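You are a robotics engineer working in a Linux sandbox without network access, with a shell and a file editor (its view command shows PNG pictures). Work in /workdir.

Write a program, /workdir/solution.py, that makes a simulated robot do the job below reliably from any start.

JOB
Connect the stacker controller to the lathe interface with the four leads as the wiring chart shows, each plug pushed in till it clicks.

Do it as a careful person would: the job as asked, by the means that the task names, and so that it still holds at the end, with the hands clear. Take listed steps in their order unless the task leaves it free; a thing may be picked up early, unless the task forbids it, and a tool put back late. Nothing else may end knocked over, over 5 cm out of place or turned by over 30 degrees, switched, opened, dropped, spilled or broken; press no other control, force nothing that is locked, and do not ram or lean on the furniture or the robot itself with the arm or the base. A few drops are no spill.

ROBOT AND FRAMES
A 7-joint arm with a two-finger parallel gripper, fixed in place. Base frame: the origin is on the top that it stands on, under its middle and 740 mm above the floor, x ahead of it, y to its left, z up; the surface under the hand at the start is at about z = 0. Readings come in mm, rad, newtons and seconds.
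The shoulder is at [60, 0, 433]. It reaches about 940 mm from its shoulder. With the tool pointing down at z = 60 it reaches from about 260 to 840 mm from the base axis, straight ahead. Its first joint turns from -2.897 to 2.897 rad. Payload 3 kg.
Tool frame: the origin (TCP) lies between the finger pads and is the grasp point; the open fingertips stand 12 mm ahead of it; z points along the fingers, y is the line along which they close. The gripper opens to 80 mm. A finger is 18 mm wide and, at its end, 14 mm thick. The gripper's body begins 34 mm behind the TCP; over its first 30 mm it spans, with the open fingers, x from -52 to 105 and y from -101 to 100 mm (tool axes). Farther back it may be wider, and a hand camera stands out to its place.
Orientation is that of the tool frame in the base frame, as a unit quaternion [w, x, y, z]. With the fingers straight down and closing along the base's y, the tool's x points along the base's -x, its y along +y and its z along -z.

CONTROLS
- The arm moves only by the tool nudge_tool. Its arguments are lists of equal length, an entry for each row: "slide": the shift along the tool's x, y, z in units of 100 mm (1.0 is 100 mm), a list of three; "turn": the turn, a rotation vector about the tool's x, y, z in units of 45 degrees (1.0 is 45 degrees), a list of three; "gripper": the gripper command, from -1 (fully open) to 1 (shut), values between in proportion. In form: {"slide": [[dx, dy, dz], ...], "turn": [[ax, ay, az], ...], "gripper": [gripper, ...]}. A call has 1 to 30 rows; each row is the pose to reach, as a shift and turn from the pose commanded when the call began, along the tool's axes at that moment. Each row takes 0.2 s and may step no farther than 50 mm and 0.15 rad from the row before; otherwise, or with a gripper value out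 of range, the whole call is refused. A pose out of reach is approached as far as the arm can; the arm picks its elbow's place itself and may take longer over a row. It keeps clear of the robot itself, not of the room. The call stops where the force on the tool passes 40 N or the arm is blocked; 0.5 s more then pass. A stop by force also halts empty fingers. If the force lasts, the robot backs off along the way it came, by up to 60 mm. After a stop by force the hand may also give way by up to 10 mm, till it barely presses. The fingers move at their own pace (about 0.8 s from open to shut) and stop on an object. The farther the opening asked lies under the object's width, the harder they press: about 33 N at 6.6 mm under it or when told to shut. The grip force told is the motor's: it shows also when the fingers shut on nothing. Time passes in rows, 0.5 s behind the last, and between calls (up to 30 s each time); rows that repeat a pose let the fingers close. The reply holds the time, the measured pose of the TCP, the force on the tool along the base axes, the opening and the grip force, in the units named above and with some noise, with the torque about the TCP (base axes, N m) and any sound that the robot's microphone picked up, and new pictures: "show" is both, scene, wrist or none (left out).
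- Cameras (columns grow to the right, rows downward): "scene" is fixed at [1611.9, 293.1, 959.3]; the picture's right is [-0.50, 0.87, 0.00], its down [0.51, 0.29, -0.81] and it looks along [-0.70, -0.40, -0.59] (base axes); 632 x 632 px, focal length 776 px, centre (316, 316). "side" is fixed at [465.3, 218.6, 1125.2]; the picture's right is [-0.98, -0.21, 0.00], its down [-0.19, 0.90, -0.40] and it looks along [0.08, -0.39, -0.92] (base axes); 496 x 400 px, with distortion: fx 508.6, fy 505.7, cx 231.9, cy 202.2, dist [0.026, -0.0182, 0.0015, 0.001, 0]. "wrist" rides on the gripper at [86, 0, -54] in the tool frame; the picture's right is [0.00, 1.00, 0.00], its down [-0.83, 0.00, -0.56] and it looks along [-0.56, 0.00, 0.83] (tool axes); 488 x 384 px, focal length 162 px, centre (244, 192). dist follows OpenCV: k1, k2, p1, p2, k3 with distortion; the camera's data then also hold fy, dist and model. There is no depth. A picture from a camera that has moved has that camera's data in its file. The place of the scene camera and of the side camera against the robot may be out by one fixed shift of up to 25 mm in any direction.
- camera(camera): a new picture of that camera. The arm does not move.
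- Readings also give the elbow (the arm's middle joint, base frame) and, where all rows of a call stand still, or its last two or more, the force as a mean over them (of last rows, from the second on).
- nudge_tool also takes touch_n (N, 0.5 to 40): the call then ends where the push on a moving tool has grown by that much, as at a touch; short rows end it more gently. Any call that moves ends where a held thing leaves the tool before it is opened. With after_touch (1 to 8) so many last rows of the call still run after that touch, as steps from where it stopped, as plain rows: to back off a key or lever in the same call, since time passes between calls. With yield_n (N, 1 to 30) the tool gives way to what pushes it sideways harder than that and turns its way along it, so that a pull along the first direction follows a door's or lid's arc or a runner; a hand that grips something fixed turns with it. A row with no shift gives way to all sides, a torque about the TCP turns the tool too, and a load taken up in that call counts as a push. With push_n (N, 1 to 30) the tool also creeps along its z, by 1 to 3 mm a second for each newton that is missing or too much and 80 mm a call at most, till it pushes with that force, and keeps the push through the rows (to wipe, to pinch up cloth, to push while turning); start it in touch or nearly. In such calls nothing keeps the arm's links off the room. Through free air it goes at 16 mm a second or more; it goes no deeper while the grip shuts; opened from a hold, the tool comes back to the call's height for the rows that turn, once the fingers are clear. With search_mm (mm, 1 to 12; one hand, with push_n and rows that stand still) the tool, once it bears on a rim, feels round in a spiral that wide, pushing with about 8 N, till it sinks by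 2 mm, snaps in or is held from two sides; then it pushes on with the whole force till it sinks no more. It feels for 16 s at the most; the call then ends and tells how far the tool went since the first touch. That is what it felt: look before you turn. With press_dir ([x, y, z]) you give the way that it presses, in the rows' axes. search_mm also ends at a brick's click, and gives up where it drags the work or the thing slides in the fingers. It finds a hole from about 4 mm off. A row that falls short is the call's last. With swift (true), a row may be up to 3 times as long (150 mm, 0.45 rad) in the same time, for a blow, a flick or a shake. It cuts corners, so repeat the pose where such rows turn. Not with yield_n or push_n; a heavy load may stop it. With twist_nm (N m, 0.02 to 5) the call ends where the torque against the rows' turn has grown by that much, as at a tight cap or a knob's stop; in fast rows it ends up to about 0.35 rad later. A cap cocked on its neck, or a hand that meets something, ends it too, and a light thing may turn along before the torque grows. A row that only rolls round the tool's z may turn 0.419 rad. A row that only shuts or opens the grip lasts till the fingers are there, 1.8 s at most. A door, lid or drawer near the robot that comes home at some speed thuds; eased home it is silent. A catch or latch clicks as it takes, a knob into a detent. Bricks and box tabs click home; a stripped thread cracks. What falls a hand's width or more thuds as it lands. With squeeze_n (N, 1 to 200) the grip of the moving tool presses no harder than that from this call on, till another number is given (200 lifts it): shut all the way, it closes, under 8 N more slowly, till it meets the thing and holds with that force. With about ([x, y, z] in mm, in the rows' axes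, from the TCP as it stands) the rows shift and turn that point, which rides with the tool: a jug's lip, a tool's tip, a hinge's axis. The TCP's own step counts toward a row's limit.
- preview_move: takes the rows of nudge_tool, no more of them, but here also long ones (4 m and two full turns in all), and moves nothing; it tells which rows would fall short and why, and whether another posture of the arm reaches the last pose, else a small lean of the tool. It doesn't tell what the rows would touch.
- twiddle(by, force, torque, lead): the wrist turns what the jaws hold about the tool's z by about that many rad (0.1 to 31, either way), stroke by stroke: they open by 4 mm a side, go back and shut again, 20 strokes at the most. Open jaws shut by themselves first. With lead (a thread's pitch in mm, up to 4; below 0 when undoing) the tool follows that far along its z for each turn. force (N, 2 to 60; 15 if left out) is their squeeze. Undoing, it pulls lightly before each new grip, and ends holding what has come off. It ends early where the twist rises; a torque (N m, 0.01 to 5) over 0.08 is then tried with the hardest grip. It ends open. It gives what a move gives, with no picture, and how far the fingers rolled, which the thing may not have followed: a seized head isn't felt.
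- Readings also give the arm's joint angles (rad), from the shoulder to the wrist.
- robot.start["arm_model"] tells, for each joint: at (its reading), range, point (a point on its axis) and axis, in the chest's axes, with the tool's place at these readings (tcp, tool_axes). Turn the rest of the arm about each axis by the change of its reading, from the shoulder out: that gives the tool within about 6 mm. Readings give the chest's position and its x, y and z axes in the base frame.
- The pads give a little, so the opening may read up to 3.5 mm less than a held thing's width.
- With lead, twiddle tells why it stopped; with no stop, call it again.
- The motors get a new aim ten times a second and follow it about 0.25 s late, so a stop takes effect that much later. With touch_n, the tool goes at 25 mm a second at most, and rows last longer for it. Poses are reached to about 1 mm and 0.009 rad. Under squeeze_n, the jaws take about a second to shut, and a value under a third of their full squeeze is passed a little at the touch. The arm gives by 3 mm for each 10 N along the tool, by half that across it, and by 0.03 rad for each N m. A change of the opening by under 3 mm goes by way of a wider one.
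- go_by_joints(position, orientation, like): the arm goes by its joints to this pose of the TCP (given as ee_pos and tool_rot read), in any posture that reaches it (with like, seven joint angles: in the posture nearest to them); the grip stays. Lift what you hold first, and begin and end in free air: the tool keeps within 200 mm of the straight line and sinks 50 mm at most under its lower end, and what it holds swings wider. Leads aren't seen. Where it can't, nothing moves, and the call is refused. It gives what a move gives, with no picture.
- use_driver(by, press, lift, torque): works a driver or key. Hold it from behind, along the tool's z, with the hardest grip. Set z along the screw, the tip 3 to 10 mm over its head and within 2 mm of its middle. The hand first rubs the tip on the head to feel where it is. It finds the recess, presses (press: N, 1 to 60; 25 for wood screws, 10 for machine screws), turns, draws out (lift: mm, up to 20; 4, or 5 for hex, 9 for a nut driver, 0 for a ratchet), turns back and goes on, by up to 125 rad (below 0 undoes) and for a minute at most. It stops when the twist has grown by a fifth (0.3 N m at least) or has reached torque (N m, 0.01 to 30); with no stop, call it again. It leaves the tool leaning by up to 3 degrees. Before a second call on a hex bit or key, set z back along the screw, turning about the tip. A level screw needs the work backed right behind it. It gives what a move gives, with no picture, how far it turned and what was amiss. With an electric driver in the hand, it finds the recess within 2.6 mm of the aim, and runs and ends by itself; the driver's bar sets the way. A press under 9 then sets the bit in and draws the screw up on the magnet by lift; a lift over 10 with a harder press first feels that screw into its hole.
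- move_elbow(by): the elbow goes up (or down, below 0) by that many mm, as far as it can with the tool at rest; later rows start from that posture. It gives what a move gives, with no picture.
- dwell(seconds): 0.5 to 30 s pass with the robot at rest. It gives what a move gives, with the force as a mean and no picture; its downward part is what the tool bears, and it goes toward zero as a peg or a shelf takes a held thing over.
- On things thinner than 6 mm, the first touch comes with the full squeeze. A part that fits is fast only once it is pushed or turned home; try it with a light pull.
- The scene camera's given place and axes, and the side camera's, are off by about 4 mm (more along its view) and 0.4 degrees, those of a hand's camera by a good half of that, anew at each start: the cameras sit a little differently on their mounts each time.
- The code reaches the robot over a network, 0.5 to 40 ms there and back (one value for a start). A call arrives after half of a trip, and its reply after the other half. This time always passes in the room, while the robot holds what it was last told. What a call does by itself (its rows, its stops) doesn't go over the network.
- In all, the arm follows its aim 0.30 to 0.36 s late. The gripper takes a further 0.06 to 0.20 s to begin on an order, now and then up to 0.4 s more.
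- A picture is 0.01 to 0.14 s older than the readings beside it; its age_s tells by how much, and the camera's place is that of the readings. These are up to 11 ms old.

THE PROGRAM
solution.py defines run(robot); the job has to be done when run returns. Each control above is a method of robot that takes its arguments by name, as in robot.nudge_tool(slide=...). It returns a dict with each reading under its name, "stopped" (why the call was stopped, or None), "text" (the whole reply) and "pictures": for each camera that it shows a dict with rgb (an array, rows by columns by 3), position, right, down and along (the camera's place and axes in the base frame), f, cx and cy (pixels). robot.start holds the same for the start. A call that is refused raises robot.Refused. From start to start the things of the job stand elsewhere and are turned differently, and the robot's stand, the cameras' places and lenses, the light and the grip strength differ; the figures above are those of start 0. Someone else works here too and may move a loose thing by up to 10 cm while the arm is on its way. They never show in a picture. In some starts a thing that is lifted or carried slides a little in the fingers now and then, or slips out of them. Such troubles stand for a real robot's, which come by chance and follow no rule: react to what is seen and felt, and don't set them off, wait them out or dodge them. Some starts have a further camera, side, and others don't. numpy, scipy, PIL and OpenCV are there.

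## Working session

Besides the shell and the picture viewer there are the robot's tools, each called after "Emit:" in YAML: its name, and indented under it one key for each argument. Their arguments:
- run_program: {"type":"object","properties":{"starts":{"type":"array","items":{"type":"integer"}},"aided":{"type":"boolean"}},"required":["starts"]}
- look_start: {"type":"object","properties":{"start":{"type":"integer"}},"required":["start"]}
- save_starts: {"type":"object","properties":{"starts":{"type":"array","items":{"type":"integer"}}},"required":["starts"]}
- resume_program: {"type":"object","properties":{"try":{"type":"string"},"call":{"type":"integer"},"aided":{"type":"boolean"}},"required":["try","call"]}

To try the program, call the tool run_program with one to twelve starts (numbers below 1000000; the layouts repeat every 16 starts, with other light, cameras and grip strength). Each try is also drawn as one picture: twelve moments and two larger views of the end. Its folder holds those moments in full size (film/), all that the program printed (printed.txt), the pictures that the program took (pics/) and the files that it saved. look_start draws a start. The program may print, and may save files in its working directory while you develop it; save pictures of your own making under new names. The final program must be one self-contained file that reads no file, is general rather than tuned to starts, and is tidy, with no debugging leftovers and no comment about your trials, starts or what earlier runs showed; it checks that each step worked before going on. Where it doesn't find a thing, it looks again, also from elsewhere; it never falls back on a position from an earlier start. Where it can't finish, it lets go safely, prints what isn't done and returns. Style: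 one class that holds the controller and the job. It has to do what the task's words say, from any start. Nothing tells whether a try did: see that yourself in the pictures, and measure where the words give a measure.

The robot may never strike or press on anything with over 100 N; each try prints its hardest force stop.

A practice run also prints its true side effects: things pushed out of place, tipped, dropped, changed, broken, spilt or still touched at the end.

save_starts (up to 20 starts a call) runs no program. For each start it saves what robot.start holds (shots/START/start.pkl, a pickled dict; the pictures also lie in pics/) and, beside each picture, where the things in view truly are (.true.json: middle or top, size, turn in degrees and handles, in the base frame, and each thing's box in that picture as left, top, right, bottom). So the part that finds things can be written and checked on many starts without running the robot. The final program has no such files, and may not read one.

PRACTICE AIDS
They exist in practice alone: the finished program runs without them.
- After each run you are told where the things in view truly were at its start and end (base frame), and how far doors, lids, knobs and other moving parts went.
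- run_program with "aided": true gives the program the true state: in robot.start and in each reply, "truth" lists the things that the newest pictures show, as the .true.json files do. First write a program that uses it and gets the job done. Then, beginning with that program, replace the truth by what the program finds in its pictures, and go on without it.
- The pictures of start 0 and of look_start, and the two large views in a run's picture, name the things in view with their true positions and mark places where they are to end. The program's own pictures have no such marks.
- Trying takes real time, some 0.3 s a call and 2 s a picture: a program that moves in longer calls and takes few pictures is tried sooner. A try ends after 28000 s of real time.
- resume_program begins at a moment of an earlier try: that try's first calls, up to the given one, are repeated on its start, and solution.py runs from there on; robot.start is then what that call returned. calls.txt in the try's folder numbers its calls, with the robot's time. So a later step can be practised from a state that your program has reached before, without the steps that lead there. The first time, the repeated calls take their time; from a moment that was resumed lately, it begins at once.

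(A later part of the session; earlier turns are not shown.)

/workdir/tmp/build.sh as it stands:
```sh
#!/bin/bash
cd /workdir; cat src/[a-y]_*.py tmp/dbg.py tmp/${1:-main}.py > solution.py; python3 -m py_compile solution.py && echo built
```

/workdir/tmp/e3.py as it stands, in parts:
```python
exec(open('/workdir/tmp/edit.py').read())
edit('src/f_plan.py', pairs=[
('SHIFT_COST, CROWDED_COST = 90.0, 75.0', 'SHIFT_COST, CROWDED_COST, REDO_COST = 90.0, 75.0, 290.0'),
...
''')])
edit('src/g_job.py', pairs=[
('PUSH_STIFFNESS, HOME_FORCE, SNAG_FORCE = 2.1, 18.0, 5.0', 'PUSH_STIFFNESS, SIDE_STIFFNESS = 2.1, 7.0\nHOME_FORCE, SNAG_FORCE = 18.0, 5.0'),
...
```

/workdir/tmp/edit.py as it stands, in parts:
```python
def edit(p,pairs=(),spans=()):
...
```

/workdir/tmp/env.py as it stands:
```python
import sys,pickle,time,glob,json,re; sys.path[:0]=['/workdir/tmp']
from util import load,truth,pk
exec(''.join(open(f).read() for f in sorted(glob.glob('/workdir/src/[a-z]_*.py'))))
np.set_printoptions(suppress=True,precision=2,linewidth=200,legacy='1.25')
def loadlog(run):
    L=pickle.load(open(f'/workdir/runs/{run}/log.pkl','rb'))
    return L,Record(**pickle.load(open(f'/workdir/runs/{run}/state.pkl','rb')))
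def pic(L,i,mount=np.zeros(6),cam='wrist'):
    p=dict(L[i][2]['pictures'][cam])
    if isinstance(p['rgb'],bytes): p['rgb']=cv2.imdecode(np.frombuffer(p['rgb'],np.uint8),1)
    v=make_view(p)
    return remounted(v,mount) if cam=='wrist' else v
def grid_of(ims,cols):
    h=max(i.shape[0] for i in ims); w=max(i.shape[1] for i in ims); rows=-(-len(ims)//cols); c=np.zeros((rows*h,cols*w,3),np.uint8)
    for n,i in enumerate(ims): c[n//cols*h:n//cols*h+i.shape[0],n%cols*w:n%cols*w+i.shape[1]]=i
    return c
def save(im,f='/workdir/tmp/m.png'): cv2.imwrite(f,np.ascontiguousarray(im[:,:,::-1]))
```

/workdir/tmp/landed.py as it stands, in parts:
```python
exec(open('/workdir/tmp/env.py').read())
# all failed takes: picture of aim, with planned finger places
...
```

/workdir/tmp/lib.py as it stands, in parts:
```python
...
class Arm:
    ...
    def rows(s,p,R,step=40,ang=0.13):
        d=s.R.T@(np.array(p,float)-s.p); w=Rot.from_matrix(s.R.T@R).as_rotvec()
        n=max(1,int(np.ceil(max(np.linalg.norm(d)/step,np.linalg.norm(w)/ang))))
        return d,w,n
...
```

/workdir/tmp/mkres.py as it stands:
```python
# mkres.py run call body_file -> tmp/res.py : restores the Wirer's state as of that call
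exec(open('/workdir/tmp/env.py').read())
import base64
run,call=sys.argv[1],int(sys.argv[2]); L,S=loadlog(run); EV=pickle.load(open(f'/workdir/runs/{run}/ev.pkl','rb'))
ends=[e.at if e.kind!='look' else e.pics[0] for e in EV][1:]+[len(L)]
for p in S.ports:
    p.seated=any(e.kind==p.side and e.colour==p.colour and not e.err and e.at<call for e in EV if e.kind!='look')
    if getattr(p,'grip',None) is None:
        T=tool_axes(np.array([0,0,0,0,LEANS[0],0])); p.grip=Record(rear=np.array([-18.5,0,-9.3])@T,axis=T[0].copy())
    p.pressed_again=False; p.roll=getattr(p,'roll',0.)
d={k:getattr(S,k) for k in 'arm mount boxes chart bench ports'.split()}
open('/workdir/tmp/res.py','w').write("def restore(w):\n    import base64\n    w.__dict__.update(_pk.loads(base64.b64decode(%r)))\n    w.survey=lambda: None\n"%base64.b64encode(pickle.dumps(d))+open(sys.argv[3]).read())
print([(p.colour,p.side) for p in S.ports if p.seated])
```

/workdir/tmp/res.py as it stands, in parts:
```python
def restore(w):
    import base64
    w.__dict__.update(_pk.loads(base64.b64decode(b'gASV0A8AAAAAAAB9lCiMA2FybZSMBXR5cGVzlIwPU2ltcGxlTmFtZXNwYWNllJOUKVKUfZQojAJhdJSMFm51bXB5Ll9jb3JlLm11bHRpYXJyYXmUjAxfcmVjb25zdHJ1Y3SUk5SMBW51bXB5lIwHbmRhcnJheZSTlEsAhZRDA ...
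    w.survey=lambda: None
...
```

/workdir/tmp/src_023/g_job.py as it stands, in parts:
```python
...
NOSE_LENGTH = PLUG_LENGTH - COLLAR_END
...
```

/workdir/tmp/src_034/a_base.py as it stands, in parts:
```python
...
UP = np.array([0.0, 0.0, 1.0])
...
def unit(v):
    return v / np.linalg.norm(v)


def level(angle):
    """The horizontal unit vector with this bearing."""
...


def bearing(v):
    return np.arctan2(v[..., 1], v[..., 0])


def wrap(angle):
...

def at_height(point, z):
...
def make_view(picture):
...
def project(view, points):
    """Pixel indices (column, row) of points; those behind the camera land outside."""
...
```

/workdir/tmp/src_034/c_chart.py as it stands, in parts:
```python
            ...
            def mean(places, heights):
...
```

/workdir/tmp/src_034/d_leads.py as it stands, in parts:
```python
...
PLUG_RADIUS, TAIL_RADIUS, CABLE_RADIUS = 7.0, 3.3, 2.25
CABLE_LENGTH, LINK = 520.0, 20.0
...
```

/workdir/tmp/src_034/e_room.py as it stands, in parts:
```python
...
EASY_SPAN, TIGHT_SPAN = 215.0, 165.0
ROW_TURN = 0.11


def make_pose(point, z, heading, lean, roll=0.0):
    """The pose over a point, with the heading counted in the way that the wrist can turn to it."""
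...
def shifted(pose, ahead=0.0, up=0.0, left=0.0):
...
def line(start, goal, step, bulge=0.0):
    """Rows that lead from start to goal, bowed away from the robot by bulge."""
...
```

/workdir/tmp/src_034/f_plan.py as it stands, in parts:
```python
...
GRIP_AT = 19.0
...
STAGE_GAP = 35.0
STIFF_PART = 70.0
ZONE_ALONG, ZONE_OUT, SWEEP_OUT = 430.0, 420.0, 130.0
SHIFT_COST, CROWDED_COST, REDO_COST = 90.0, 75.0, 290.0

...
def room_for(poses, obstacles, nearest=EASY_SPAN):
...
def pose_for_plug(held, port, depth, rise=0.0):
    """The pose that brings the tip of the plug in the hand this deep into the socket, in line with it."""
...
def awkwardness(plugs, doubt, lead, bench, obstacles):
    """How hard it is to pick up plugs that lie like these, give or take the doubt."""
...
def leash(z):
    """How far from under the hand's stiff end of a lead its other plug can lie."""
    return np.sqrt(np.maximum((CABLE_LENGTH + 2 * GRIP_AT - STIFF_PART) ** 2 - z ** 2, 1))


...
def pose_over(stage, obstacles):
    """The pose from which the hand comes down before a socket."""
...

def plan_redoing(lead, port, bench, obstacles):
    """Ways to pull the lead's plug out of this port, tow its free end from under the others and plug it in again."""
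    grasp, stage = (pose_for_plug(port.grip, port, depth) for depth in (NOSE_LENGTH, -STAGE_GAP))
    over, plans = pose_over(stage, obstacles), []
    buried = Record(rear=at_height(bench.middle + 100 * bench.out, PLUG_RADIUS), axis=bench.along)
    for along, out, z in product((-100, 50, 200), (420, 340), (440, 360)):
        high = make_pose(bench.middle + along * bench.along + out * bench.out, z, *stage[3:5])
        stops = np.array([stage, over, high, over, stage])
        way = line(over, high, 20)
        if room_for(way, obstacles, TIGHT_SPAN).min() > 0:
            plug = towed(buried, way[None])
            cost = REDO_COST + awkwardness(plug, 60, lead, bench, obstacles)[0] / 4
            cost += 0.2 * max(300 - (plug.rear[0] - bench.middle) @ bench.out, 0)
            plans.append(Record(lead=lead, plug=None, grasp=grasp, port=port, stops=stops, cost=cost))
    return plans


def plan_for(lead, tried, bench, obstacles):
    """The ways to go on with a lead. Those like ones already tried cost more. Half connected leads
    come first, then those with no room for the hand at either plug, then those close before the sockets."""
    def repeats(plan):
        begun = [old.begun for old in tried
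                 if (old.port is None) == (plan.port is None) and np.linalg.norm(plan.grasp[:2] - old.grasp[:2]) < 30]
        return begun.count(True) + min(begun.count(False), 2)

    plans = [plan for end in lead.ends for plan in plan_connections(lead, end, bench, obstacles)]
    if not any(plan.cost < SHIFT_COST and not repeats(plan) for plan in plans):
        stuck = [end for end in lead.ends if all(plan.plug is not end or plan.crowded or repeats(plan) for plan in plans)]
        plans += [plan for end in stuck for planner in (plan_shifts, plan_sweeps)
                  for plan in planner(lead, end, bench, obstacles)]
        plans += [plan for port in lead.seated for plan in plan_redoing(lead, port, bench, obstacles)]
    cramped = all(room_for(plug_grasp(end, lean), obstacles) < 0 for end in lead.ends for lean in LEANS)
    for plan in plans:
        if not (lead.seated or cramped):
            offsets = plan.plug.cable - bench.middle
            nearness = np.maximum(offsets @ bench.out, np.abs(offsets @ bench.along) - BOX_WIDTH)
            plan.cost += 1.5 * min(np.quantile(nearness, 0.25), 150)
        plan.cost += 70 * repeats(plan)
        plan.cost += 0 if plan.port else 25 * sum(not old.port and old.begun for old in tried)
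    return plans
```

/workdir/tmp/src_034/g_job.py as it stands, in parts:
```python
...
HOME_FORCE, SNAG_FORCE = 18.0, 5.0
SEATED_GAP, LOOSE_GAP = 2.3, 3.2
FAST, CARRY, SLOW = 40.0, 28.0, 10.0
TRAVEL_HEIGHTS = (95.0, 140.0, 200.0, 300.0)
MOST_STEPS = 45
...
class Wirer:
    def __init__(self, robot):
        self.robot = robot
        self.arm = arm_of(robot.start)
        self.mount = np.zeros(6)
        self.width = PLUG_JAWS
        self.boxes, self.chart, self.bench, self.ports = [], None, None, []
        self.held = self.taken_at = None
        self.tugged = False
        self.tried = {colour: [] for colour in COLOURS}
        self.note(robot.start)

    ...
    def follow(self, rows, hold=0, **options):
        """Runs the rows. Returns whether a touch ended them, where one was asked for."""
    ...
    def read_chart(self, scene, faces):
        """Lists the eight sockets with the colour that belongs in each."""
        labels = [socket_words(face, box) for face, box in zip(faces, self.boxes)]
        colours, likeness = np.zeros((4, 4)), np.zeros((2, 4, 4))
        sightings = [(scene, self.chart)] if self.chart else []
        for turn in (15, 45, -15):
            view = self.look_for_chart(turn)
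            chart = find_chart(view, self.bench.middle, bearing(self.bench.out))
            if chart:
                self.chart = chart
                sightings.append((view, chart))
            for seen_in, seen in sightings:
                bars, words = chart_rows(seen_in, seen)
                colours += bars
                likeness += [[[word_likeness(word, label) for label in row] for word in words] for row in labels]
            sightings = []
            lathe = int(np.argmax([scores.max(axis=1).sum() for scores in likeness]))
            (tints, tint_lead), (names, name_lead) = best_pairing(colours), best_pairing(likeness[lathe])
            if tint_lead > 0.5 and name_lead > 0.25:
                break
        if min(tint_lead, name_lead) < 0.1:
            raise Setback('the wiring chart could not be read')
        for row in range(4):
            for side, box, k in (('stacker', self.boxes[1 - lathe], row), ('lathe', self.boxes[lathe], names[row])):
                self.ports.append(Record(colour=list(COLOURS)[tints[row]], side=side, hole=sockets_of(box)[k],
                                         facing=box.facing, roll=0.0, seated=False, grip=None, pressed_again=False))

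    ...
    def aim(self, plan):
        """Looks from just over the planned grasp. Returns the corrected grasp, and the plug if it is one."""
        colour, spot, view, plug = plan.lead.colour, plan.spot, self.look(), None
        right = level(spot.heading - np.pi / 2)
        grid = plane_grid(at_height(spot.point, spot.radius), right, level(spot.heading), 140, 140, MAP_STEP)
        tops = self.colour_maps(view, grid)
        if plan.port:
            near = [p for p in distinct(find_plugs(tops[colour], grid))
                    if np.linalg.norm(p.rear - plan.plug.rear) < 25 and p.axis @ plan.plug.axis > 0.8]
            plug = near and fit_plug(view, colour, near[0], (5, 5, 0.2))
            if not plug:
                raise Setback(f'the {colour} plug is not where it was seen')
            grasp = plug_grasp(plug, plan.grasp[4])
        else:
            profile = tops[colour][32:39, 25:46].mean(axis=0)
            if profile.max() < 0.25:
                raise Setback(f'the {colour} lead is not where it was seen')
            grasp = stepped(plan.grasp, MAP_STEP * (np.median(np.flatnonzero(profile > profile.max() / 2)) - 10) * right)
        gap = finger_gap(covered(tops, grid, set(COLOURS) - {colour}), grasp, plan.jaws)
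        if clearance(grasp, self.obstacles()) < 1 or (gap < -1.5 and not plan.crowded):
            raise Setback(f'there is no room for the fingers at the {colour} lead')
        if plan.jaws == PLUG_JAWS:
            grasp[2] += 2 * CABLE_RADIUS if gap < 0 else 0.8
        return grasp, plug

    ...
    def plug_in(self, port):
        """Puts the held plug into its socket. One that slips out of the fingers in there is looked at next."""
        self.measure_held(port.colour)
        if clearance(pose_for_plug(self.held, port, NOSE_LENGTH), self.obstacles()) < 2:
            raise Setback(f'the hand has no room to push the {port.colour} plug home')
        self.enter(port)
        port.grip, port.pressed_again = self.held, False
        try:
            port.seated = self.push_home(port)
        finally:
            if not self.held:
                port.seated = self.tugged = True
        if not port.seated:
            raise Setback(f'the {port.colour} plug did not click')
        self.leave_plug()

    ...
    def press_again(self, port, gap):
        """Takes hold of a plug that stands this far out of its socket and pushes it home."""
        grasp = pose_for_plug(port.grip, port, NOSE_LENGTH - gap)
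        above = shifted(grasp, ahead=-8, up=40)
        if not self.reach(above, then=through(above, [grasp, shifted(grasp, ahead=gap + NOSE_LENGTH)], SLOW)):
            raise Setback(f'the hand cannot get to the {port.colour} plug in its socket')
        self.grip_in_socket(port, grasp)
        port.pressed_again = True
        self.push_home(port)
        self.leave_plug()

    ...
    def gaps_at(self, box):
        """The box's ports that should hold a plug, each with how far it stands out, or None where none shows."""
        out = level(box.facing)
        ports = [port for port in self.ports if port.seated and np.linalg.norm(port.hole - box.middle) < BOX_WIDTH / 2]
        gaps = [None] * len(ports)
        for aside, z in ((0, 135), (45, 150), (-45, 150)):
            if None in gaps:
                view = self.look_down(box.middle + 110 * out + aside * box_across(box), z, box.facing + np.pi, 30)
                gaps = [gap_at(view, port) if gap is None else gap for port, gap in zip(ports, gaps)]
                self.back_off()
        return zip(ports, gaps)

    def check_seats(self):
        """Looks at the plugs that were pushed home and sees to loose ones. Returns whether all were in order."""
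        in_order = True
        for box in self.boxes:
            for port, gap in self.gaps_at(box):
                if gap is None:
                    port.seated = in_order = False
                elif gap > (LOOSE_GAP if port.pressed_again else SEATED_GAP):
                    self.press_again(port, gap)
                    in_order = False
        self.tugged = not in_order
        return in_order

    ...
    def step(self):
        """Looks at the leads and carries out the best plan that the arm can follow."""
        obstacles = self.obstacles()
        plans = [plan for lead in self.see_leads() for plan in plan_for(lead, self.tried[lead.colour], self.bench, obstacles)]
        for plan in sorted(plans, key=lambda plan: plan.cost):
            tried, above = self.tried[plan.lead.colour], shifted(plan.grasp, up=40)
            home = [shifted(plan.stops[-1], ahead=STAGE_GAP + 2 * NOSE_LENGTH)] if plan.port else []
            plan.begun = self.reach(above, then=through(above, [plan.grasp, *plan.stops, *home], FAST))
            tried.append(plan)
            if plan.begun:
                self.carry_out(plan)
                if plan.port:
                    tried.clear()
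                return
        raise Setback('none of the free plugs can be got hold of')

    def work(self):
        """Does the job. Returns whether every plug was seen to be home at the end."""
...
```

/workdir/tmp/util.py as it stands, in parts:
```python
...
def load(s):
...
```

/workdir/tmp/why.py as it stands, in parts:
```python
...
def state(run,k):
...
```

Emit:
resume_program:
  try: "034_start68"
  call: 193

```text
start 68: the program ran to its end; ended at 640 s after 17 calls; force stops 0; side effects: io green stacker is still touched; picture: runs/035_start68/film.png
truly, at the start (base frame, mm): yellow lead middle [434.0, -309.0, 4.0]; yellow plug middle [712.0, -327.0, 7.0], turned -83.0 degrees; yellow plug middle [155.0, -275.0, 7.0], turned -88.0 degrees; blue lead middle [405.0, -129.0, 3.0]; blue plug middle [689.0, -108.0, 7.0], turned -85.0 degrees; blue plug middle [121.0, -150.0, 7.0], turned -85.0 degrees; red lead middle [408.0, -286.0, 3.0]; red plug middle [683.0, -247.0, 7.0], turned -92.0 degrees; red plug middle [135.0, -332.0, 7.0], turned -94.0 degrees; green lead middle [283.0, -181.0, 3.0]; green plug middle [562.0, -127.0, 7.0], turned -66.0 degrees; green plug middle [4.0, -236.0, 7.0], turned -78.0 degrees
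truly, at the end (base frame, mm): yellow lead middle [399.0, -258.0, 18.0]; yellow plug middle [560.0, -383.0, 49.0], turned -23.0 degrees; yellow plug middle [240.0, -385.0, 50.0], turned 31.0 degrees; blue lead middle [336.0, -269.0, 31.0]; blue plug middle [510.0, -385.0, 50.0], turned 55.0 degrees; blue plug middle [140.0, -385.0, 50.0], turned 179.0 degrees; red lead middle [371.0, -240.0, 21.0]; red plug middle [460.0, -384.0, 51.0], turned 70.0 degrees; red plug middle [290.0, -385.0, 50.0], turned 180.0 degrees; green lead middle [348.0, -242.0, 21.0]; green plug middle [600.0, -257.0, 8.0], turned 88.0 degrees; green plug middle [190.0, -385.0, 50.0], turned 0.0 degrees; wiring chart middle [842.0, -616.0, 133.0], turned -179.0 degrees
^^^^^^
  File "solution.py", line 1014, in follow
    rows = np.vstack([rows] + [rows[-1]] * hold)
                               ~~~~^^^^
IndexError: index -1 is out of bounds for axis 0 with size 0

real 34 calls 17
```

```bash
cd /workdir && ls runs/034_start73 runs/034_start73/pics | head -30; cat > tmp/body.py <<'E'
def main(w):
    restore(w)
    globals()['REDO_COST']=0
    of=Wirer.carry; shots=[]
    def carry(s, rows):
        for part in np.array_split(rows, 10):
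            of(s, part); p=s.robot.camera(camera='scene')['pictures']['scene']; v=make_view(p)
            c=project(v, s.bench.middle+200*s.bench.out+150*UP).astype(int)
            im=cv2.getRectSubPix(p['rgb'],(240,260),tuple(map(float,c))); shots.append(cv2.resize(im,None,fx=1.25,fy=1.25))
    Wirer.carry=carry
    w.step()
    cv2.imwrite('steps.png',np.vstack([np.hstack(shots[:5]),np.hstack(shots[5:10])])[:,:,::-1])
E
python3 tmp/mkres.py 034_start68 193 tmp/body.py && tmp/build.sh res
```

```text
runs/034_start73:
calls.txt
ev.pkl
film
film.png
log.pkl
log.txt
pics
printed.txt
solution.py
state.pkl

runs/034_start73/pics:
000_scene.json
000_scene.png
000_side.json
000_side.png
000_wrist.json
000_wrist.png
003_wrist.json
003_wrist.png
005_wrist.json
005_wrist.png
009_wrist.json
009_wrist.png
012_wrist.json
012_wrist.png
016_wrist.json
016_wrist.png
019_wrist.json
[('yellow', 'stacker'), ('yellow', 'lathe'), ('blue', 'stacker'), ('blue', 'lathe'), ('red', 'stacker'), ('red', 'lathe'), ('green', 'lathe')]
built
```

Emit:
resume_program:
  try: "034_start68"
  call: 193

```text
start 68: the program ran to its end; ended at 712 s after 41 calls; force stops 0; side effects: none; picture: runs/036_start68/film.png
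truly, at the start (base frame, mm): yellow lead middle [434.0, -309.0, 4.0]; yellow plug middle [712.0, -327.0, 7.0], turned -83.0 degrees; yellow plug middle [155.0, -275.0, 7.0], turned -88.0 degrees; blue lead middle [405.0, -129.0, 3.0]; blue plug middle [689.0, -108.0, 7.0], turned -85.0 degrees; blue plug middle [121.0, -150.0, 7.0], turned -85.0 degrees; red lead middle [408.0, -286.0, 3.0]; red plug middle [683.0, -247.0, 7.0], turned -92.0 degrees; red plug middle [135.0, -332.0, 7.0], turned -94.0 degrees; green lead middle [283.0, -181.0, 3.0]; green plug middle [562.0, -127.0, 7.0], turned -66.0 degrees; green plug middle [4.0, -236.0, 7.0], turned -78.0 degrees
truly, at the end (base frame, mm): yellow lead middle [395.0, -258.0, 17.0]; yellow plug middle [560.0, -383.0, 49.0], turned -22.0 degrees; yellow plug middle [240.0, -385.0, 50.0], turned 31.0 degrees; blue lead middle [340.0, -272.0, 27.0]; blue plug middle [510.0, -385.0, 50.0], turned -87.0 degrees; blue plug middle [140.0, -385.0, 50.0], turned 179.0 degrees; red lead middle [372.0, -240.0, 20.0]; red plug middle [460.0, -384.0, 50.0], turned 66.0 degrees; red plug middle [290.0, -385.0, 50.0], turned 180.0 degrees; green lead middle [333.0, -222.0, 16.0]; green plug middle [520.0, -305.0, 30.0], turned 50.0 degrees; green plug middle [190.0, -384.0, 50.0], turned 0.0 degrees
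real 113 calls 41
```

View /workdir/runs/036_start68/steps.png

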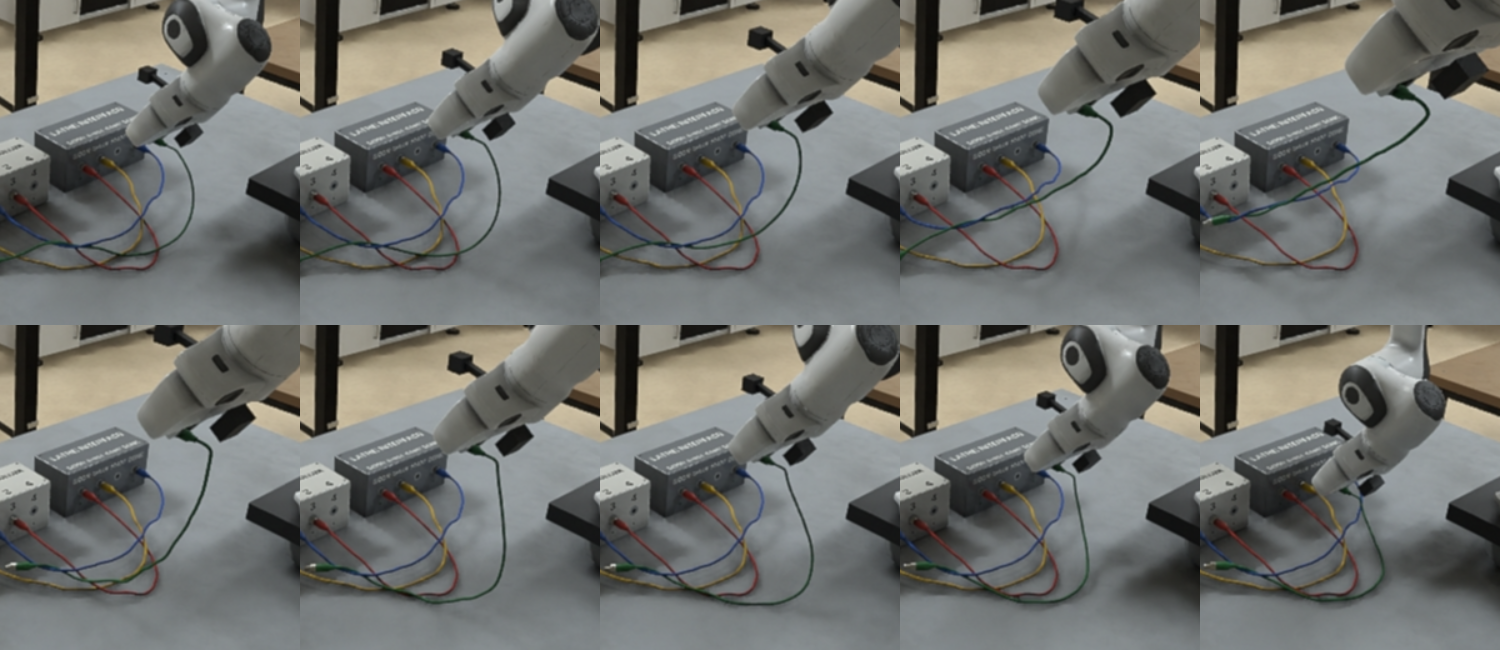

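```bash
cd /workdir && cat > tmp/tow2.py <<'E'
exec(open('/workdir/tmp/env.py').read())
D=[]
for r in sorted(glob.glob('/workdir/runs/02[1-5]_*')+glob.glob('/workdir/runs/03[024]_*')):
    try: EV=pickle.load(open(r+'/ev.pkl','rb')); S=Record(**pickle.load(open(r+'/state.pkl','rb')))
    except Exception: continue
    for i,e in enumerate(EV[:-1]):
        if e.kind in('lathe','stacker') and e.other is not None and not e.err and EV[i+1].kind=='look':
            b=[x for x in EV[i-1].ends if x[0]==e.colour and x[3] and np.allclose(x[1],e.other)]
            a=[x for x in EV[i+1].ends if x[0]==e.colour and x[3]]
            if len(a)==1 and b and e.grasp[2]<30:
                home=shifted(e.stops[-1],ahead=47)
                sh=np.linspace(0,1,9)[1:,None]; st=np.vstack([e.grasp,e.stops,home])
                way=(st[:-1,None]*(1-sh)+st[1:,None]*sh).reshape(-1,6)
                D.append(Record(run=r[14:],way=way,rear=b[0][1],axis=b[0][2],rear2=a[0][1],axis2=a[0][2],top=e.stops[:,2].max(),bench=S.bench))
pickle.dump(D,open('/workdir/tmp/tow.pkl','wb')); print(len(D),[len(d.way) for d in D][:5], np.unique([round(d.top) for d in D],return_counts=True))
D=[d for d in D if len(d.way)==len(D[-1].way)]
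W=np.array([d.way for d in D]); R0=np.array([d.rear for d in D]); A0=np.array([d.axis for d in D]); R1=np.array([d.rear2 for d in D]); A1=np.array([d.axis2 for d in D]); top=np.array([d.top for d in D])
def model(x):
    L,s,k=x
    rear=R0.copy(); nose=rear+53*A0
    for hand in np.moveaxis(W,1,0):
        anchor=hand[:,:3]-s*level(hand[:,3]); anchor[:,2]=7
        away=np.linalg.norm(rear-anchor,axis=1)
        rear=anchor+(rear-anchor)*np.minimum(np.sqrt(np.maximum(L**2-(k*hand[:,2])**2,1))/away,1)[:,None]
        nose=rear+53*level(bearing(nose-rear))
    return rear,(nose-rear)/53
def rep(x):
    r,a=model(x); e=np.linalg.norm(r-R1,axis=1); ang=np.degrees(abs(wrap(bearing(a)-bearing(A1))))
    print(np.round(x,2),' | '.join(f'{lo}: n{m.sum()} {np.median(e[m]):.0f} {np.quantile(e[m],.9):.0f} a{np.median(ang[m]):.0f}' for lo,hi in((0,200),(200,300),(300,400),(400,500)) for m in [(top>lo)&(top<=hi)]))
rep([488,70,1])
for x0 in ([488,70,1],[520,30,1]):
    x=least_squares(lambda x:(model(x)[0]-R1)[:,:2].ravel()/20,x0,loss='soft_l1',x_scale=[10,10,.03]).x; rep(x)
x=least_squares(lambda x:(model([*x,1])[0]-R1)[:,:2].ravel()/20,[500,40],loss='soft_l1',x_scale=[10,10]).x; rep([*x,1])
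r,a=model([488,70,1])
for d,p in zip(D,r):
    if d.top>300:
        uv=lambda q:np.round([(q[:3]-d.bench.middle)@d.bench.along,(q[:3]-d.bench.middle)@d.bench.out])
        print(d.run,round(d.top),'from',uv(d.rear),'hand',uv(d.way[15]),uv(d.way[23]),round(np.degrees(wrap(d.way[23,3]-bearing(d.bench.along)))),'pred',uv(p),'true',uv(d.rear2))
E
python3 tmp/tow2.py; python3 - <<'E'
import json,glob
print(sorted(round(json.load(open(f))['position'][2]) for f in glob.glob('/workdir/runs/03*/pics/000_side.json')))
E
```

```text
255 [48, 48, 48, 48, 48] (array([110, 119, 180, 260, 360, 440]), array([18, 69, 13, 75, 24, 56]))
[488  70   1] 0: n100 18 39 a8 | 200: n75 32 70 a19 | 300: n24 38 68 a18 | 400: n56 70 91 a13
[460.7   76.26   0.9 ] 0: n100 16 40 a7 | 200: n75 29 62 a19 | 300: n24 40 71 a18 | 400: n56 48 80 a18
[460.44  76.55   0.9 ] 0: n100 16 40 a7 | 200: n75 29 62 a19 | 300: n24 40 71 a18 | 400: n56 48 80 a18
[502.24  41.55   1.  ] 0: n100 17 41 a8 | 200: n75 29 65 a20 | 300: n24 35 60 a19 | 400: n56 68 95 a20
021_start0 440 from [208.  42.] hand [-110.   66.] [173. 348.] 180 pred [187. 145.] true [251. 118.]
021_start0 360 from [-278.  210.] hand [132. 219.] [261. 272.] -8 pred [-133.  227.] true [-112.  264.]
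021_start1 440 from [158.  39.] hand [-152.   69.] [  0. 438.] -180 pred [ 77. 227.] true [108. 186.]
021_start1 440 from [-241.   66.] hand [ 57. 117.] [339. 400.] -15 pred [110. 283.] true [ 74. 297.]
021_start1 360 from [-330.  208.] hand [ 84. 204.] [361. 319.] -7 pred [-29. 252.] true [-16. 288.]
021_start10 440 from [-227.   89.] hand [ 72. 135.] [ 72. 355.] -23 pred [-99. 200.] true [-147.  209.]
021_start15 440 from [213.  29.] hand [-101.   46.] [-101.  446.] -180 pred [ 34. 245.] true [109. 205.]
021_start15 440 from [-168.   62.] hand [140.  59.] [140. 459.] -7 pred [  2. 268.] true [ 17. 210.]
021_start15 440 from [-258.  196.] hand [ 58. 191.] [173. 468.] -7 pred [-38. 320.] true [-61. 330.]
021_start7 360 from [-161.   25.] hand [250.  68.] [403. 437.] 0 pred [107. 198.] true [114. 190.]
021_start7 440 from [-153.  158.] hand [167. 141.] [450. 424.] -8 pred [210. 309.] true [175. 370.]
021_start8 440 from [-188.   60.] hand [-37. 108.] [246. 391.] 90 pred [ 74. 198.] true [140. 134.]
023_start16 440 from [204.  45.] hand [-110.   68.] [173. 351.] -180 pred [187. 147.] true [259. 130.]
023_start16 360 from [-280.  211.] hand [130. 221.] [260. 275.] -7 pred [-134.  228.] true [-122.  262.]
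023_start17 440 from [161.  39.] hand [-154.   68.] [129. 352.] -172 pred [142. 158.] true [117. 152.]
023_start17 440 from [-88.  71.] hand [136. 200.] [348. 412.] 75 pred [162. 217.] true [143. 186.]
023_start18 440 from [178.  50.] hand [-137.   78.] [ 16. 447.] -180 pred [ 93. 236.] true [159. 193.]
023_start19 440 from [177.  59.] hand [-141.   43.] [142. 327.] -172 pred [156. 133.] true [209. 117.]
023_start22 360 from [-296.   80.] hand [ 96. 135.] [379. 418.] -30 pred [ 49. 263.] true [ 56. 230.]
023_start23 440 from [-109.  138.] hand [136. 193.] [251. 470.] -83 pred [125. 363.] true [ 80. 316.]
023_start23 440 from [-150.  160.] hand [168. 143.] [168. 443.] -15 pred [ -1. 276.] true [-33. 283.]
023_start24 360 from [-171.   63.] hand [244.  79.] [397. 448.] -7 pred [ 96. 223.] true [126. 181.]
023_start26 440 from [328.  44.] hand [ 29. 126.] [143. 403.] -172 pred [238. 203.] true [296. 206.]
023_start27 440 from [211.  79.] hand [-100.  107.] [-100.  407.] -180 pred [ 62. 217.] true [139. 198.]
025_start29 440 from [173. 141.] hand [-143.   92.] [ 10. 461.] -173 pred [102. 260.] true [170. 209.]
025_start30 360 from [-173.   45.] hand [229. 140.] [229. 440.] 0 pred [-28. 170.] true [-34. 168.]
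025_start30 360 from [-181.  101.] hand [230. 140.] [231. 440.] 0 pred [-53. 189.] true [ -4. 146.]
025_start31 440 from [213.  27.] hand [-101.   45.] [-101.  445.] -180 pred [ 34. 244.] true [109. 234.]
025_start31 360 from [-142.   72.] hand [247. 198.] [331. 401.] 8 pred [ 15. 173.] true [ 15. 172.]
025_start31 440 from [-258.  196.] hand [ 58. 190.] [173. 467.] -7 pred [-38. 319.] true [-59. 336.]
025_start32 440 from [168.  47.] hand [-150.   70.] [133. 353.] 180 pred [147. 149.] true [228. 136.]
025_start32 360 from [-280.  211.] hand [132. 220.] [262. 273.] -8 pred [-133.  228.] true [-128.  260.]
025_start33 440 from [159.  39.] hand [-154.   68.] [ -1. 438.] 180 pred [ 75. 227.] true [106. 194.]
025_start33 440 from [-132.   79.] hand [149. 110.] [432. 394.] -23 pred [204. 286.] true [215. 268.]
025_start34 440 from [178.  50.] hand [-124.   92.] [ 30. 461.] 157 pred [105. 223.] true [172. 186.]
025_start35 440 from [180.  58.] hand [-140.   44.] [143. 327.] -172 pred [157. 132.] true [213. 112.]
025_start38 360 from [-296.   82.] hand [ 88. 143.] [371. 426.] -30 pred [ 43. 269.] true [ 46. 232.]
025_start39 360 from [-160.   27.] hand [251.  70.] [404. 440.] 0 pred [108. 200.] true [140. 163.]
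025_start39 440 from [-170.  144.] hand [103. 253.] [188. 456.] -37 pred [ 11. 325.] true [  1. 235.]
025_start39 440 from [-152.  163.] hand [168. 143.] [451. 426.] -7 pred [211. 311.] true [151. 377.]
030_start42 440 from [277.  65.] hand [ 32. 134.] [ 32. 434.] 128 pred [170. 190.] true [219. 167.]
030_start43 440 from [212.  78.] hand [-98. 107.] [-98. 407.] 180 pred [ 64. 217.] true [144. 200.]
030_start43 360 from [-299.   29.] hand [ 92. 169.] [ 92. 469.] 15 pred [-151.  172.] true [ -4. 148.]
030_start45 440 from [174. 142.] hand [-142.   92.] [ 11. 462.] -172 pred [103. 261.] true [177. 216.]
030_start45 360 from [-152.  116.] hand [254. 180.] [338. 384.] 8 pred [ -1. 185.] true [ 48. 162.]
030_start46 360 from [-175.   44.] hand [226. 140.] [226. 440.] 8 pred [-35. 162.] true [-49. 153.]
030_start48 440 from [209.  43.] hand [-110.   67.] [173. 350.] 180 pred [187. 147.] true [257. 136.]
030_start48 360 from [-280.  211.] hand [133. 220.] [262. 274.] -8 pred [-132.  228.] true [-127.  260.]
030_start49 440 from [161.  39.] hand [-154.   69.] [ -1. 439.] -172 pred [ 72. 237.] true [106. 200.]
030_start49 440 from [-134.   78.] hand [152. 113.] [434. 397.] -15 pred [203. 281.] true [154. 259.]
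030_start50 440 from [178.  50.] hand [-124.   91.] [ 29. 460.] 158 pred [105. 222.] true [170. 184.]
030_start51 440 from [181.  59.] hand [-139.   43.] [144. 327.] -173 pred [158. 133.] true [199. 127.]
032_start40 360 from [-172.   62.] hand [243.  80.] [396. 450.] -8 pred [ 95. 223.] true [145. 188.]
032_start47 440 from [214.  27.] hand [-102.   44.] [-102.  444.] -180 pred [ 34. 243.] true [112. 235.]
032_start47 360 from [-152.   65.] hand [244. 165.] [244. 465.] 15 pred [-16. 179.] true [ 14. 154.]
032_start47 440 from [-259.  197.] hand [ 57. 192.] [172. 469.] -7 pred [-39. 321.] true [-64. 338.]
032_start53 360 from [-231.   92.] hand [175. 166.] [458. 450.] 0 pred [115. 264.] true [144. 293.]
032_start54 440 from [-296.   80.] hand [  3. 135.] [286. 418.] -15 pred [ 56. 301.] true [ 26. 231.]
032_start55 360 from [-162.   26.] hand [249.  71.] [402. 441.] 0 pred [106. 201.] true [115. 182.]
032_start55 440 from [-104.  150.] hand [134. 202.] [346. 414.] -75 pred [167. 345.] true [195. 362.]
032_start55 440 from [-152.  162.] hand [166. 144.] [449. 427.] -8 pred [209. 312.] true [176. 369.]
032_start56 440 from [137. 200.] hand [-134.  108.] [143.  -7.] -180 pred [132. 187.] true [193. 182.]
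032_start56 360 from [-87.  83.] hand [314. 186.] [199. 463.] 0 pred [-14. 166.] true [102. 115.]
032_start59 440 from [213.  79.] hand [-99. 108.] [-99. 408.] 180 pred [ 63. 218.] true [143. 197.]
032_start61 440 from [172. 141.] hand [-144.   92.] [  9. 462.] -172 pred [101. 261.] true [172. 216.]
034_start62 360 from [-174.   44.] hand [228. 140.] [228. 440.] 0 pred [-29. 168.] true [-45. 164.]
034_start62 440 from [-184.  100.] hand [133. 128.] [416. 411.] -8 pred [180. 289.] true [111. 364.]
034_start63 440 from [212.  26.] hand [-102.   45.] [-101.  445.] 180 pred [ 34. 244.] true [107. 217.]
034_start63 440 from [-148.   64.] hand [164.  43.] [318. 413.] -15 pred [126. 260.] true [104. 198.]
034_start63 440 from [-258.  197.] hand [ 58. 191.] [173. 468.] -8 pred [-38. 320.] true [-68. 332.]
034_start64 440 from [209.  43.] hand [-112.   67.] [171. 350.] 180 pred [185. 147.] true [263. 130.]
034_start65 440 from [162.  38.] hand [-155.   68.] [ -2. 437.] -172 pred [ 72. 235.] true [ 99. 205.]
034_start66 440 from [180.  51.] hand [-138.   78.] [ 15. 448.] 180 pred [ 92. 237.] true [155. 197.]
034_start67 440 from [180.  57.] hand [-138.   44.] [-138.  344.] -172 pred [ 35. 169.] true [-57. 119.]
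034_start68 440 from [414. 301.] hand [105. 245.] [ 52. 374.] 165 pred [285. 284.] true [211. 104.]
034_start71 360 from [-161.   26.] hand [250.  69.] [403. 439.] 0 pred [106. 199.] true [111. 182.]
034_start71 440 from [-102.  149.] hand [127. 192.] [242. 470.] -83 pred [115. 363.] true [123. 401.]
034_start71 440 from [-151.  162.] hand [169. 143.] [452. 427.] -8 pred [212. 311.] true [169. 393.]
034_start72 360 from [-182.   60.] hand [227. 106.] [342. 384.] 0 pred [ 22. 169.] true [ 75. 124.]
034_start72 440 from [-130.  113.] hand [ 84. 212.] [297. 425.] -38 pred [ 89. 320.] true [ 63. 226.]
[1106, 1125, 1126, 1132, 1137, 1139, 1142, 1144, 1145, 1148, 1149, 1155, 1156, 1157, 1163, 1164, 1165, 1166, 1167, 1171, 1171, 1176, 1180, 1185, 1192, 1194, 1197, 1199, 1205, 1212, 1438, 1456, 1464, 1464, 1464, 1474, 1475, 1478, 1478, 1504, 1510, 1517, 1520, 1539, 1539, 1539, 1541, 1569]
```

```bash
cd /workdir && cat > tmp/gaps.py <<'E'
import glob,re,numpy as np
np.set_printoptions(suppress=True,precision=2,linewidth=200)
A=[];
for r in sorted(glob.glob('/workdir/runs/02[35]_*')+glob.glob('/workdir/runs/03[024]_*')):
    t=open(r+'/log.txt').read()
    if '> check_seats' not in t: continue
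    g=[float(x) for x in re.findall(r'= gap_at (-?[\d.]+)',t.split('> check_seats')[-1])]
    if len(g)==8:
        g=np.array(g); A.append(g); rel=np.r_[g[:4]-np.median(g[:4]),g[4:]-np.median(g[4:])]
        if rel.max()>.6 or g.max()>1.75: print(r[14:],g,rel.max().round(2))
A=np.array(A); print(len(A),A.mean(0),A.std(0),A.min(),A.max())
R=A.reshape(-1,4); R=R-np.median(R,1,keepdims=True); print(np.quantile(R,[.5,.9,.97,.99,1]), R.reshape(-1,8).mean(0), R.reshape(-1,8).std(0))
E
python3 tmp/gaps.py
```

```text
023_start18 [1.14 1.16 1.33 2.   1.16 1.1  0.89 1.18] 0.75
023_start20 [1.15 0.5  0.5  0.49 1.35 1.37 1.21 1.04] 0.65
023_start25 [1.5  1.16 1.37 1.33 1.64 2.23 1.54 1.81] 0.5
023_start27 [1.51 1.66 1.67 1.92 1.44 1.09 1.53 1.16] 0.25
025_start28 [0.77 0.65 1.7  0.78 1.38 1.09 1.08 1.3 ] 0.92
025_start30 [2.18 0.81 1.16 1.15 1.06 0.97 1.32 1.03] 1.03
025_start35 [1.28 1.21 1.83 0.69 1.05 0.39 0.99 1.43] 0.58
025_start39 [1.45 1.13 0.84 2.08 1.1  0.85 1.21 1.03] 0.79
030_start41 [1.38 1.01 1.88 1.53 1.71 1.46 1.15 0.88] 0.42
030_start43 [0.78 0.28 0.96 0.92 0.57 0.83 1.71 0.81] 0.89
030_start45 [1.19 0.62 1.37 1.05 1.87 1.07 1.77 1.71] 0.25
030_start48 [0.87 0.92 1.45 0.99 1.16 0.85 0.89 2.27] 1.25
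032_start40 [1.83 0.69 1.89 1.22 1.18 1.02 0.83 0.71] 0.36
032_start47 [0.98 0.2  1.09 1.18 1.95 1.27 0.8  0.79] 0.91
032_start53 [0.6  1.23 1.38 0.8  1.72 0.89 0.89 1.13] 0.71
032_start54 [2.01 0.91 1.47 1.39 1.69 0.95 1.61 0.99] 0.58
032_start55 [1.9  1.27 1.52 1.48 2.26 1.11 1.38 1.88] 0.63
032_start58 [0.88 1.03 1.06 0.84 2.18 1.01 1.96 1.29] 0.56
032_start59 [0.99 0.58 1.04 1.17 0.94 0.96 1.84 1.98] 0.58
032_start60 [1.03 1.15 0.95 0.93 1.43 1.48 1.92 1.86] 0.25
032_start61 [1.36 0.9  0.93 0.8  1.82 0.77 1.02 1.19] 0.72
034_start62 [1.99 0.54 1.29 0.44 1.04 0.9  1.14 0.46] 1.08
034_start63 [0.86 0.83 1.81 1.17 1.66 1.07 1.16 0.93] 0.8
034_start65 [0.58 0.61 0.69 0.84 0.95 0.89 1.63 1.08] 0.61
034_start67 [0.41 0.08 1.14 0.43 1.29 0.77 0.64 0.4 ] 0.72
034_start69 [0.21 0.62 1.6  1.26 0.95 0.62 1.01 0.97] 0.66
034_start73 [0.85 0.81 0.66 1.13 1.23 2.23 1.06 0.89] 1.08
54 [1.06 0.87 1.17 1.09 1.26 0.99 1.16 1.11] [0.46 0.33 0.38 0.41 0.38 0.38 0.33 0.39] -0.06 2.27
[0.   0.39 0.66 0.92 1.25] [ 0.03 -0.15  0.14  0.06  0.15 -0.12  0.05 -0.  ] [0.32 0.26 0.28 0.27 0.27 0.28 0.21 0.3 ]
```

```bash
cd /workdir && cat > tmp/e4.py <<'E'
exec(open('/workdir/tmp/edit.py').read())
edit('src/f_plan.py', pairs=[
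('STIFF_PART = 70.0\n', 'STIFF_PART, LIMP_PART, HANGING_HEIGHT = 75.0, 465.0, 550.0\n'),
('np.sqrt(np.maximum((CABLE_LENGTH + 2 * GRIP_AT - STIFF_PART) ** 2 - z ** 2, 1))', 'np.sqrt(np.maximum(LIMP_PART ** 2 - (0.9 * z) ** 2, 1))'),
('plan_redoing(lead, port, bench, obstacles)]', 'plan_redoing(lead, port, tried, bench, obstacles)]'),
], spans=[
('def plan_redoing(', 'def plan_for(', '''def plan_redoing(lead, port, tried, bench, obstacles):
    """Ways to pull the plug out of this port, lift the lead till its free end hangs clear of the others,
    set that end down in the open and plug the lead in again."""
    grasp, stage = (pose_for_plug(port.grip, port, depth) for depth in (NOSE_LENGTH, -STAGE_GAP))
    over, plans = pose_over(stage, obstacles), []
    for along, out in product((-100, 20, 140, 260), (280, 380)):
        high = make_pose(bench.middle + along * bench.along + out * bench.out, HANGING_HEIGHT, *stage[3:5])
        if room_for(line(over, high, FAST), obstacles, TIGHT_SPAN).min() > 0:
            away = at_height(shifted(high, ahead=-STIFF_PART)[:3] - over[:3], 0)
            rear = at_height(over, PLUG_RADIUS) + min(np.linalg.norm(away), leash(0)) * unit(away)
            cost = REDO_COST + awkwardness(Record(rear=rear, axis=unit(away)), 60, lead, bench, obstacles) / 4
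            cost += 0.2 * max(320 - (rear - bench.middle) @ bench.out, 0)
            cost += 60 * sum(not old.plug and np.linalg.norm(old.stops[2, :3] - high[:3]) < 110 for old in tried)
            plans.append(Record(lead=lead, plug=None, grasp=grasp, port=port, cost=cost,
                                stops=np.array([stage, over, high, over, stage])))
    return plans


''')])
edit('src/e_room.py', pairs=[('ROW_TURN = 0.11\n','ROW_TURN = 0.11\nFAST, CARRY, SLOW = 40.0, 28.0, 10.0\n')])
edit('src/g_job.py', pairs=[
('FAST, CARRY, SLOW = 40.0, 28.0, 10.0\n',''),
('''                if plan.port:
                    tried.clear()
''','''                if plan.port and plan.plug:
                    tried.clear()
'''),
('''        """Looks at the leads and carries out the best plan that the arm can follow."""
''','''        """Looks at the leads and carries out the best plan that the arm can follow."""
        self.pressed_again.clear()
'''),
('        self.tugged = False\n','        self.tugged, self.pressed_again = False, []\n'),
('seated=False, grip=None, pressed_again=False))','seated=False, grip=None))'),
('        port.grip, port.pressed_again = self.held, False\n','        port.grip = self.held\n'),
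('        port.pressed_again = True\n','        self.pressed_again.append((port.colour, port.side))\n'),
('        return zip(ports, gaps)\n','        return ports, gaps\n'),
('''            for port, gap in self.gaps_at(box):
''','''            ports, gaps = self.gaps_at(box)
            measured = [gap for gap in gaps if gap is not None]
            most = min(SEATED_GAP, np.median(measured) + GAP_SPREAD) if measured else SEATED_GAP
            for port, gap in zip(ports, gaps):
'''),
('(LOOSE_GAP if port.pressed_again else SEATED_GAP)','(LOOSE_GAP if (port.colour, port.side) in self.pressed_again else most)'),
('SEATED_GAP, LOOSE_GAP = 2.3, 3.2','SEATED_GAP, LOOSE_GAP, GAP_SPREAD = 2.2, 3.0, 0.9'),
])
E
python3 tmp/e4.py && python3 tmp/why.py 034_start68 10 14;  python3 tmp/why.py 032_start56 20 14
cat > tmp/body.py <<'E'
def main(w):
    restore(w)
    globals()['MOST_STEPS'] = 12
    of=Wirer.carry; shots=[]
    def carry(s, rows):
        if rows[:,2].max()<500 or shots: return of(s,rows)
        for part in np.array_split(rows, 10):
            of(s, part); p=s.robot.camera(camera='scene')['pictures']['scene']; v=make_view(p)
            c=project(v, s.bench.middle+250*s.bench.out+200*UP).astype(int)
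            im=cv2.getRectSubPix(p['rgb'],(300,340),tuple(map(float,c))); shots.append(im)
        cv2.imwrite('steps.png',np.vstack([np.hstack(shots[:5]),np.hstack(shots[5:10])])[:,:,::-1])
    Wirer.carry=carry
    print(w.work(), sum(p.seated for p in w.ports))
E
grep -n -B10 '@ PLAN 21' runs/034_start68/log.txt | cut -c1-100 | head -5; python3 tmp/mkres.py 034_start68 244 tmp/body.py && tmp/build.sh res
```

```text
green [((150, 96), -45, True, 27, [-6, 133, -2, -6, 133, -2])]
    C 340 (-160, 18) lean 35 -> (260, 280) roll 0 550 [-1.2  0.4  0.   2.5 -2.7  0.4 -0.1]
    C 344 (-160, 18) lean 35 -> (260, 380) roll 0 550 [-0.9  0.5 -0.3  2.5 -2.8  0.4  0.1]
    C 351 (-160, 18) lean 35 -> (140, 280) roll 0 550 None
    S 412 (-80, 202) lean 0 -> (-182, 159) roll 0 78 [-1.4  0.6  0.3  2.6 -2.   0.2 -0. ]
    S 414 (-80, 202) lean 0 -> (-182, 159) roll 0 78 [-0.5  0.6  0.   2.5  2.2 -0.  -0.4]
    S 433 (130, 130) lean 0 -> (236, 237) roll 0 78 [-1.   0.7  0.3  2.2 -0.8  0.3  1.2]
    S 436 (130, 130) lean 25 -> (236, 237) roll 0 81 [-1.   0.7  0.3  2.2 -2.   0.4 -0.8]
    S 436 (114, 167) lean 0 -> (156, 269) roll 0 78 [-1.   0.7  0.3  2.3 -0.9  0.2  1.3]
    S 437 (122, 149) lean 0 -> (180, 288) roll 0 78 [-1.   0.7  0.3  2.3 -0.9  0.3  1.3]
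    S 440 (114, 167) lean 25 -> (156, 269) roll 0 81 [-0.9  0.7  0.3  2.3 -2.1  0.4 -0.7]
    S 442 (122, 149) lean 25 -> (180, 288) roll 0 81 [-0.9  0.7  0.3  2.2 -2.   0.4 -0.7]
    S 449 (107, 186) lean 0 -> (135, 255) roll 0 78 [-1.   0.7  0.3  2.3 -1.   0.2 -1.7]
    S 450 (107, 186) lean 0 -> (135, 255) roll 0 78 [-1.   0.7  0.3  2.3 -1.   0.2  1.5]
    S 522 (100, 204) lean 0 -> (57, 306) roll 0 78 [-1.   0.7  0.3  2.4 -1.1  0.2  1.5]
green [((-290, 514), 114, False, 25, [-49, -32, 58, -50, -32, 58])]
    C 337 (-160, 20) lean 25 -> (259, 279) roll 0 550 [-1.1  0.4  0.   2.5 -2.4  0.3 -0.3]
    C 340 (-160, 20) lean 25 -> (259, 379) roll 0 550 [-0.7  0.5 -0.3  2.5 -2.6  0.2  0. ]
    C 345 (-160, 20) lean 25 -> (19, 280) roll 0 550 None
    C 345 (-160, 20) lean 25 -> (139, 280) roll 0 550 [-0.7  0.5 -0.3  2.5 -2.6  0.2  0. ]
    C 355 (-160, 20) lean 25 -> (139, 380) roll 0 550 [-0.7  0.5 -0.3  2.5 -2.6  0.2  0. ]
    C 378 (-160, 20) lean 25 -> (19, 380) roll 0 550 None
465-   #245 nudge 8  t 751.2 [530.0, -90.0, 215.5] F [-0.7, -0.6, -0.3] w 22.0 j [-0.4  0.2  0.3  2.
466-   #246 camera pic 246
467-   #247 nudge 9  t 753.7 [355.0, -223.7, 212.8] F [0.2, 0.4, -0.7] w 22.0 j [-0.7 -0.  -0.   2.8
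468-   #248 camera pic 248
469-   #249 nudge 7  t 756.7 [500.8, -244.4, 160.8] F [-0.5, 0.0, 0.8] w 22.0 j [-0.6  0.4  0.1  2.3
[('yellow', 'stacker'), ('yellow', 'lathe'), ('blue', 'stacker'), ('blue', 'lathe'), ('red', 'stacker'), ('red', 'lathe'), ('green', 'lathe')]
built
```

```bash
cd /workdir && sed -i 's/90.0, 75.0, 290.0/90.0, 75.0, 260.0/' src/f_plan.py && tmp/build.sh res
```

```text
built
```

Emit:
resume_program:
  try: "034_start68"
  call: 244

```text
start 68: the program ran to its end; ended at 937 s after 73 calls; force stops 0; side effects: none; picture: runs/037_start68/film.png
truly, at the start (base frame, mm): yellow lead middle [434.0, -309.0, 4.0]; yellow plug middle [712.0, -327.0, 7.0], turned -83.0 degrees; yellow plug middle [155.0, -275.0, 7.0], turned -88.0 degrees; blue lead middle [405.0, -129.0, 3.0]; blue plug middle [689.0, -108.0, 7.0], turned -85.0 degrees; blue plug middle [121.0, -150.0, 7.0], turned -85.0 degrees; red lead middle [408.0, -286.0, 3.0]; red plug middle [683.0, -247.0, 7.0], turned -92.0 degrees; red plug middle [135.0, -332.0, 7.0], turned -94.0 degrees; green lead middle [283.0, -181.0, 3.0]; green plug middle [562.0, -127.0, 7.0], turned -66.0 degrees; green plug middle [4.0, -236.0, 7.0], turned -78.0 degrees
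truly, at the end (base frame, mm): yellow lead middle [395.0, -258.0, 19.0]; yellow plug middle [560.0, -385.0, 49.0], turned -51.0 degrees; yellow plug middle [240.0, -385.0, 50.0], turned 33.0 degrees; blue lead middle [333.0, -268.0, 29.0]; blue plug middle [510.0, -385.0, 50.0], turned 93.0 degrees; blue plug middle [140.0, -385.0, 50.0], turned 179.0 degrees; red lead middle [374.0, -240.0, 22.0]; red plug middle [460.0, -384.0, 50.0], turned 62.0 degrees; red plug middle [290.0, -385.0, 50.0], turned 180.0 degrees; green lead middle [311.0, -244.0, 26.0]; green plug middle [410.0, -385.0, 50.0], turned 0.0 degrees; green plug middle [190.0, -385.0, 50.0], turned 0.0 degrees
True 8
real 161 calls 73
```

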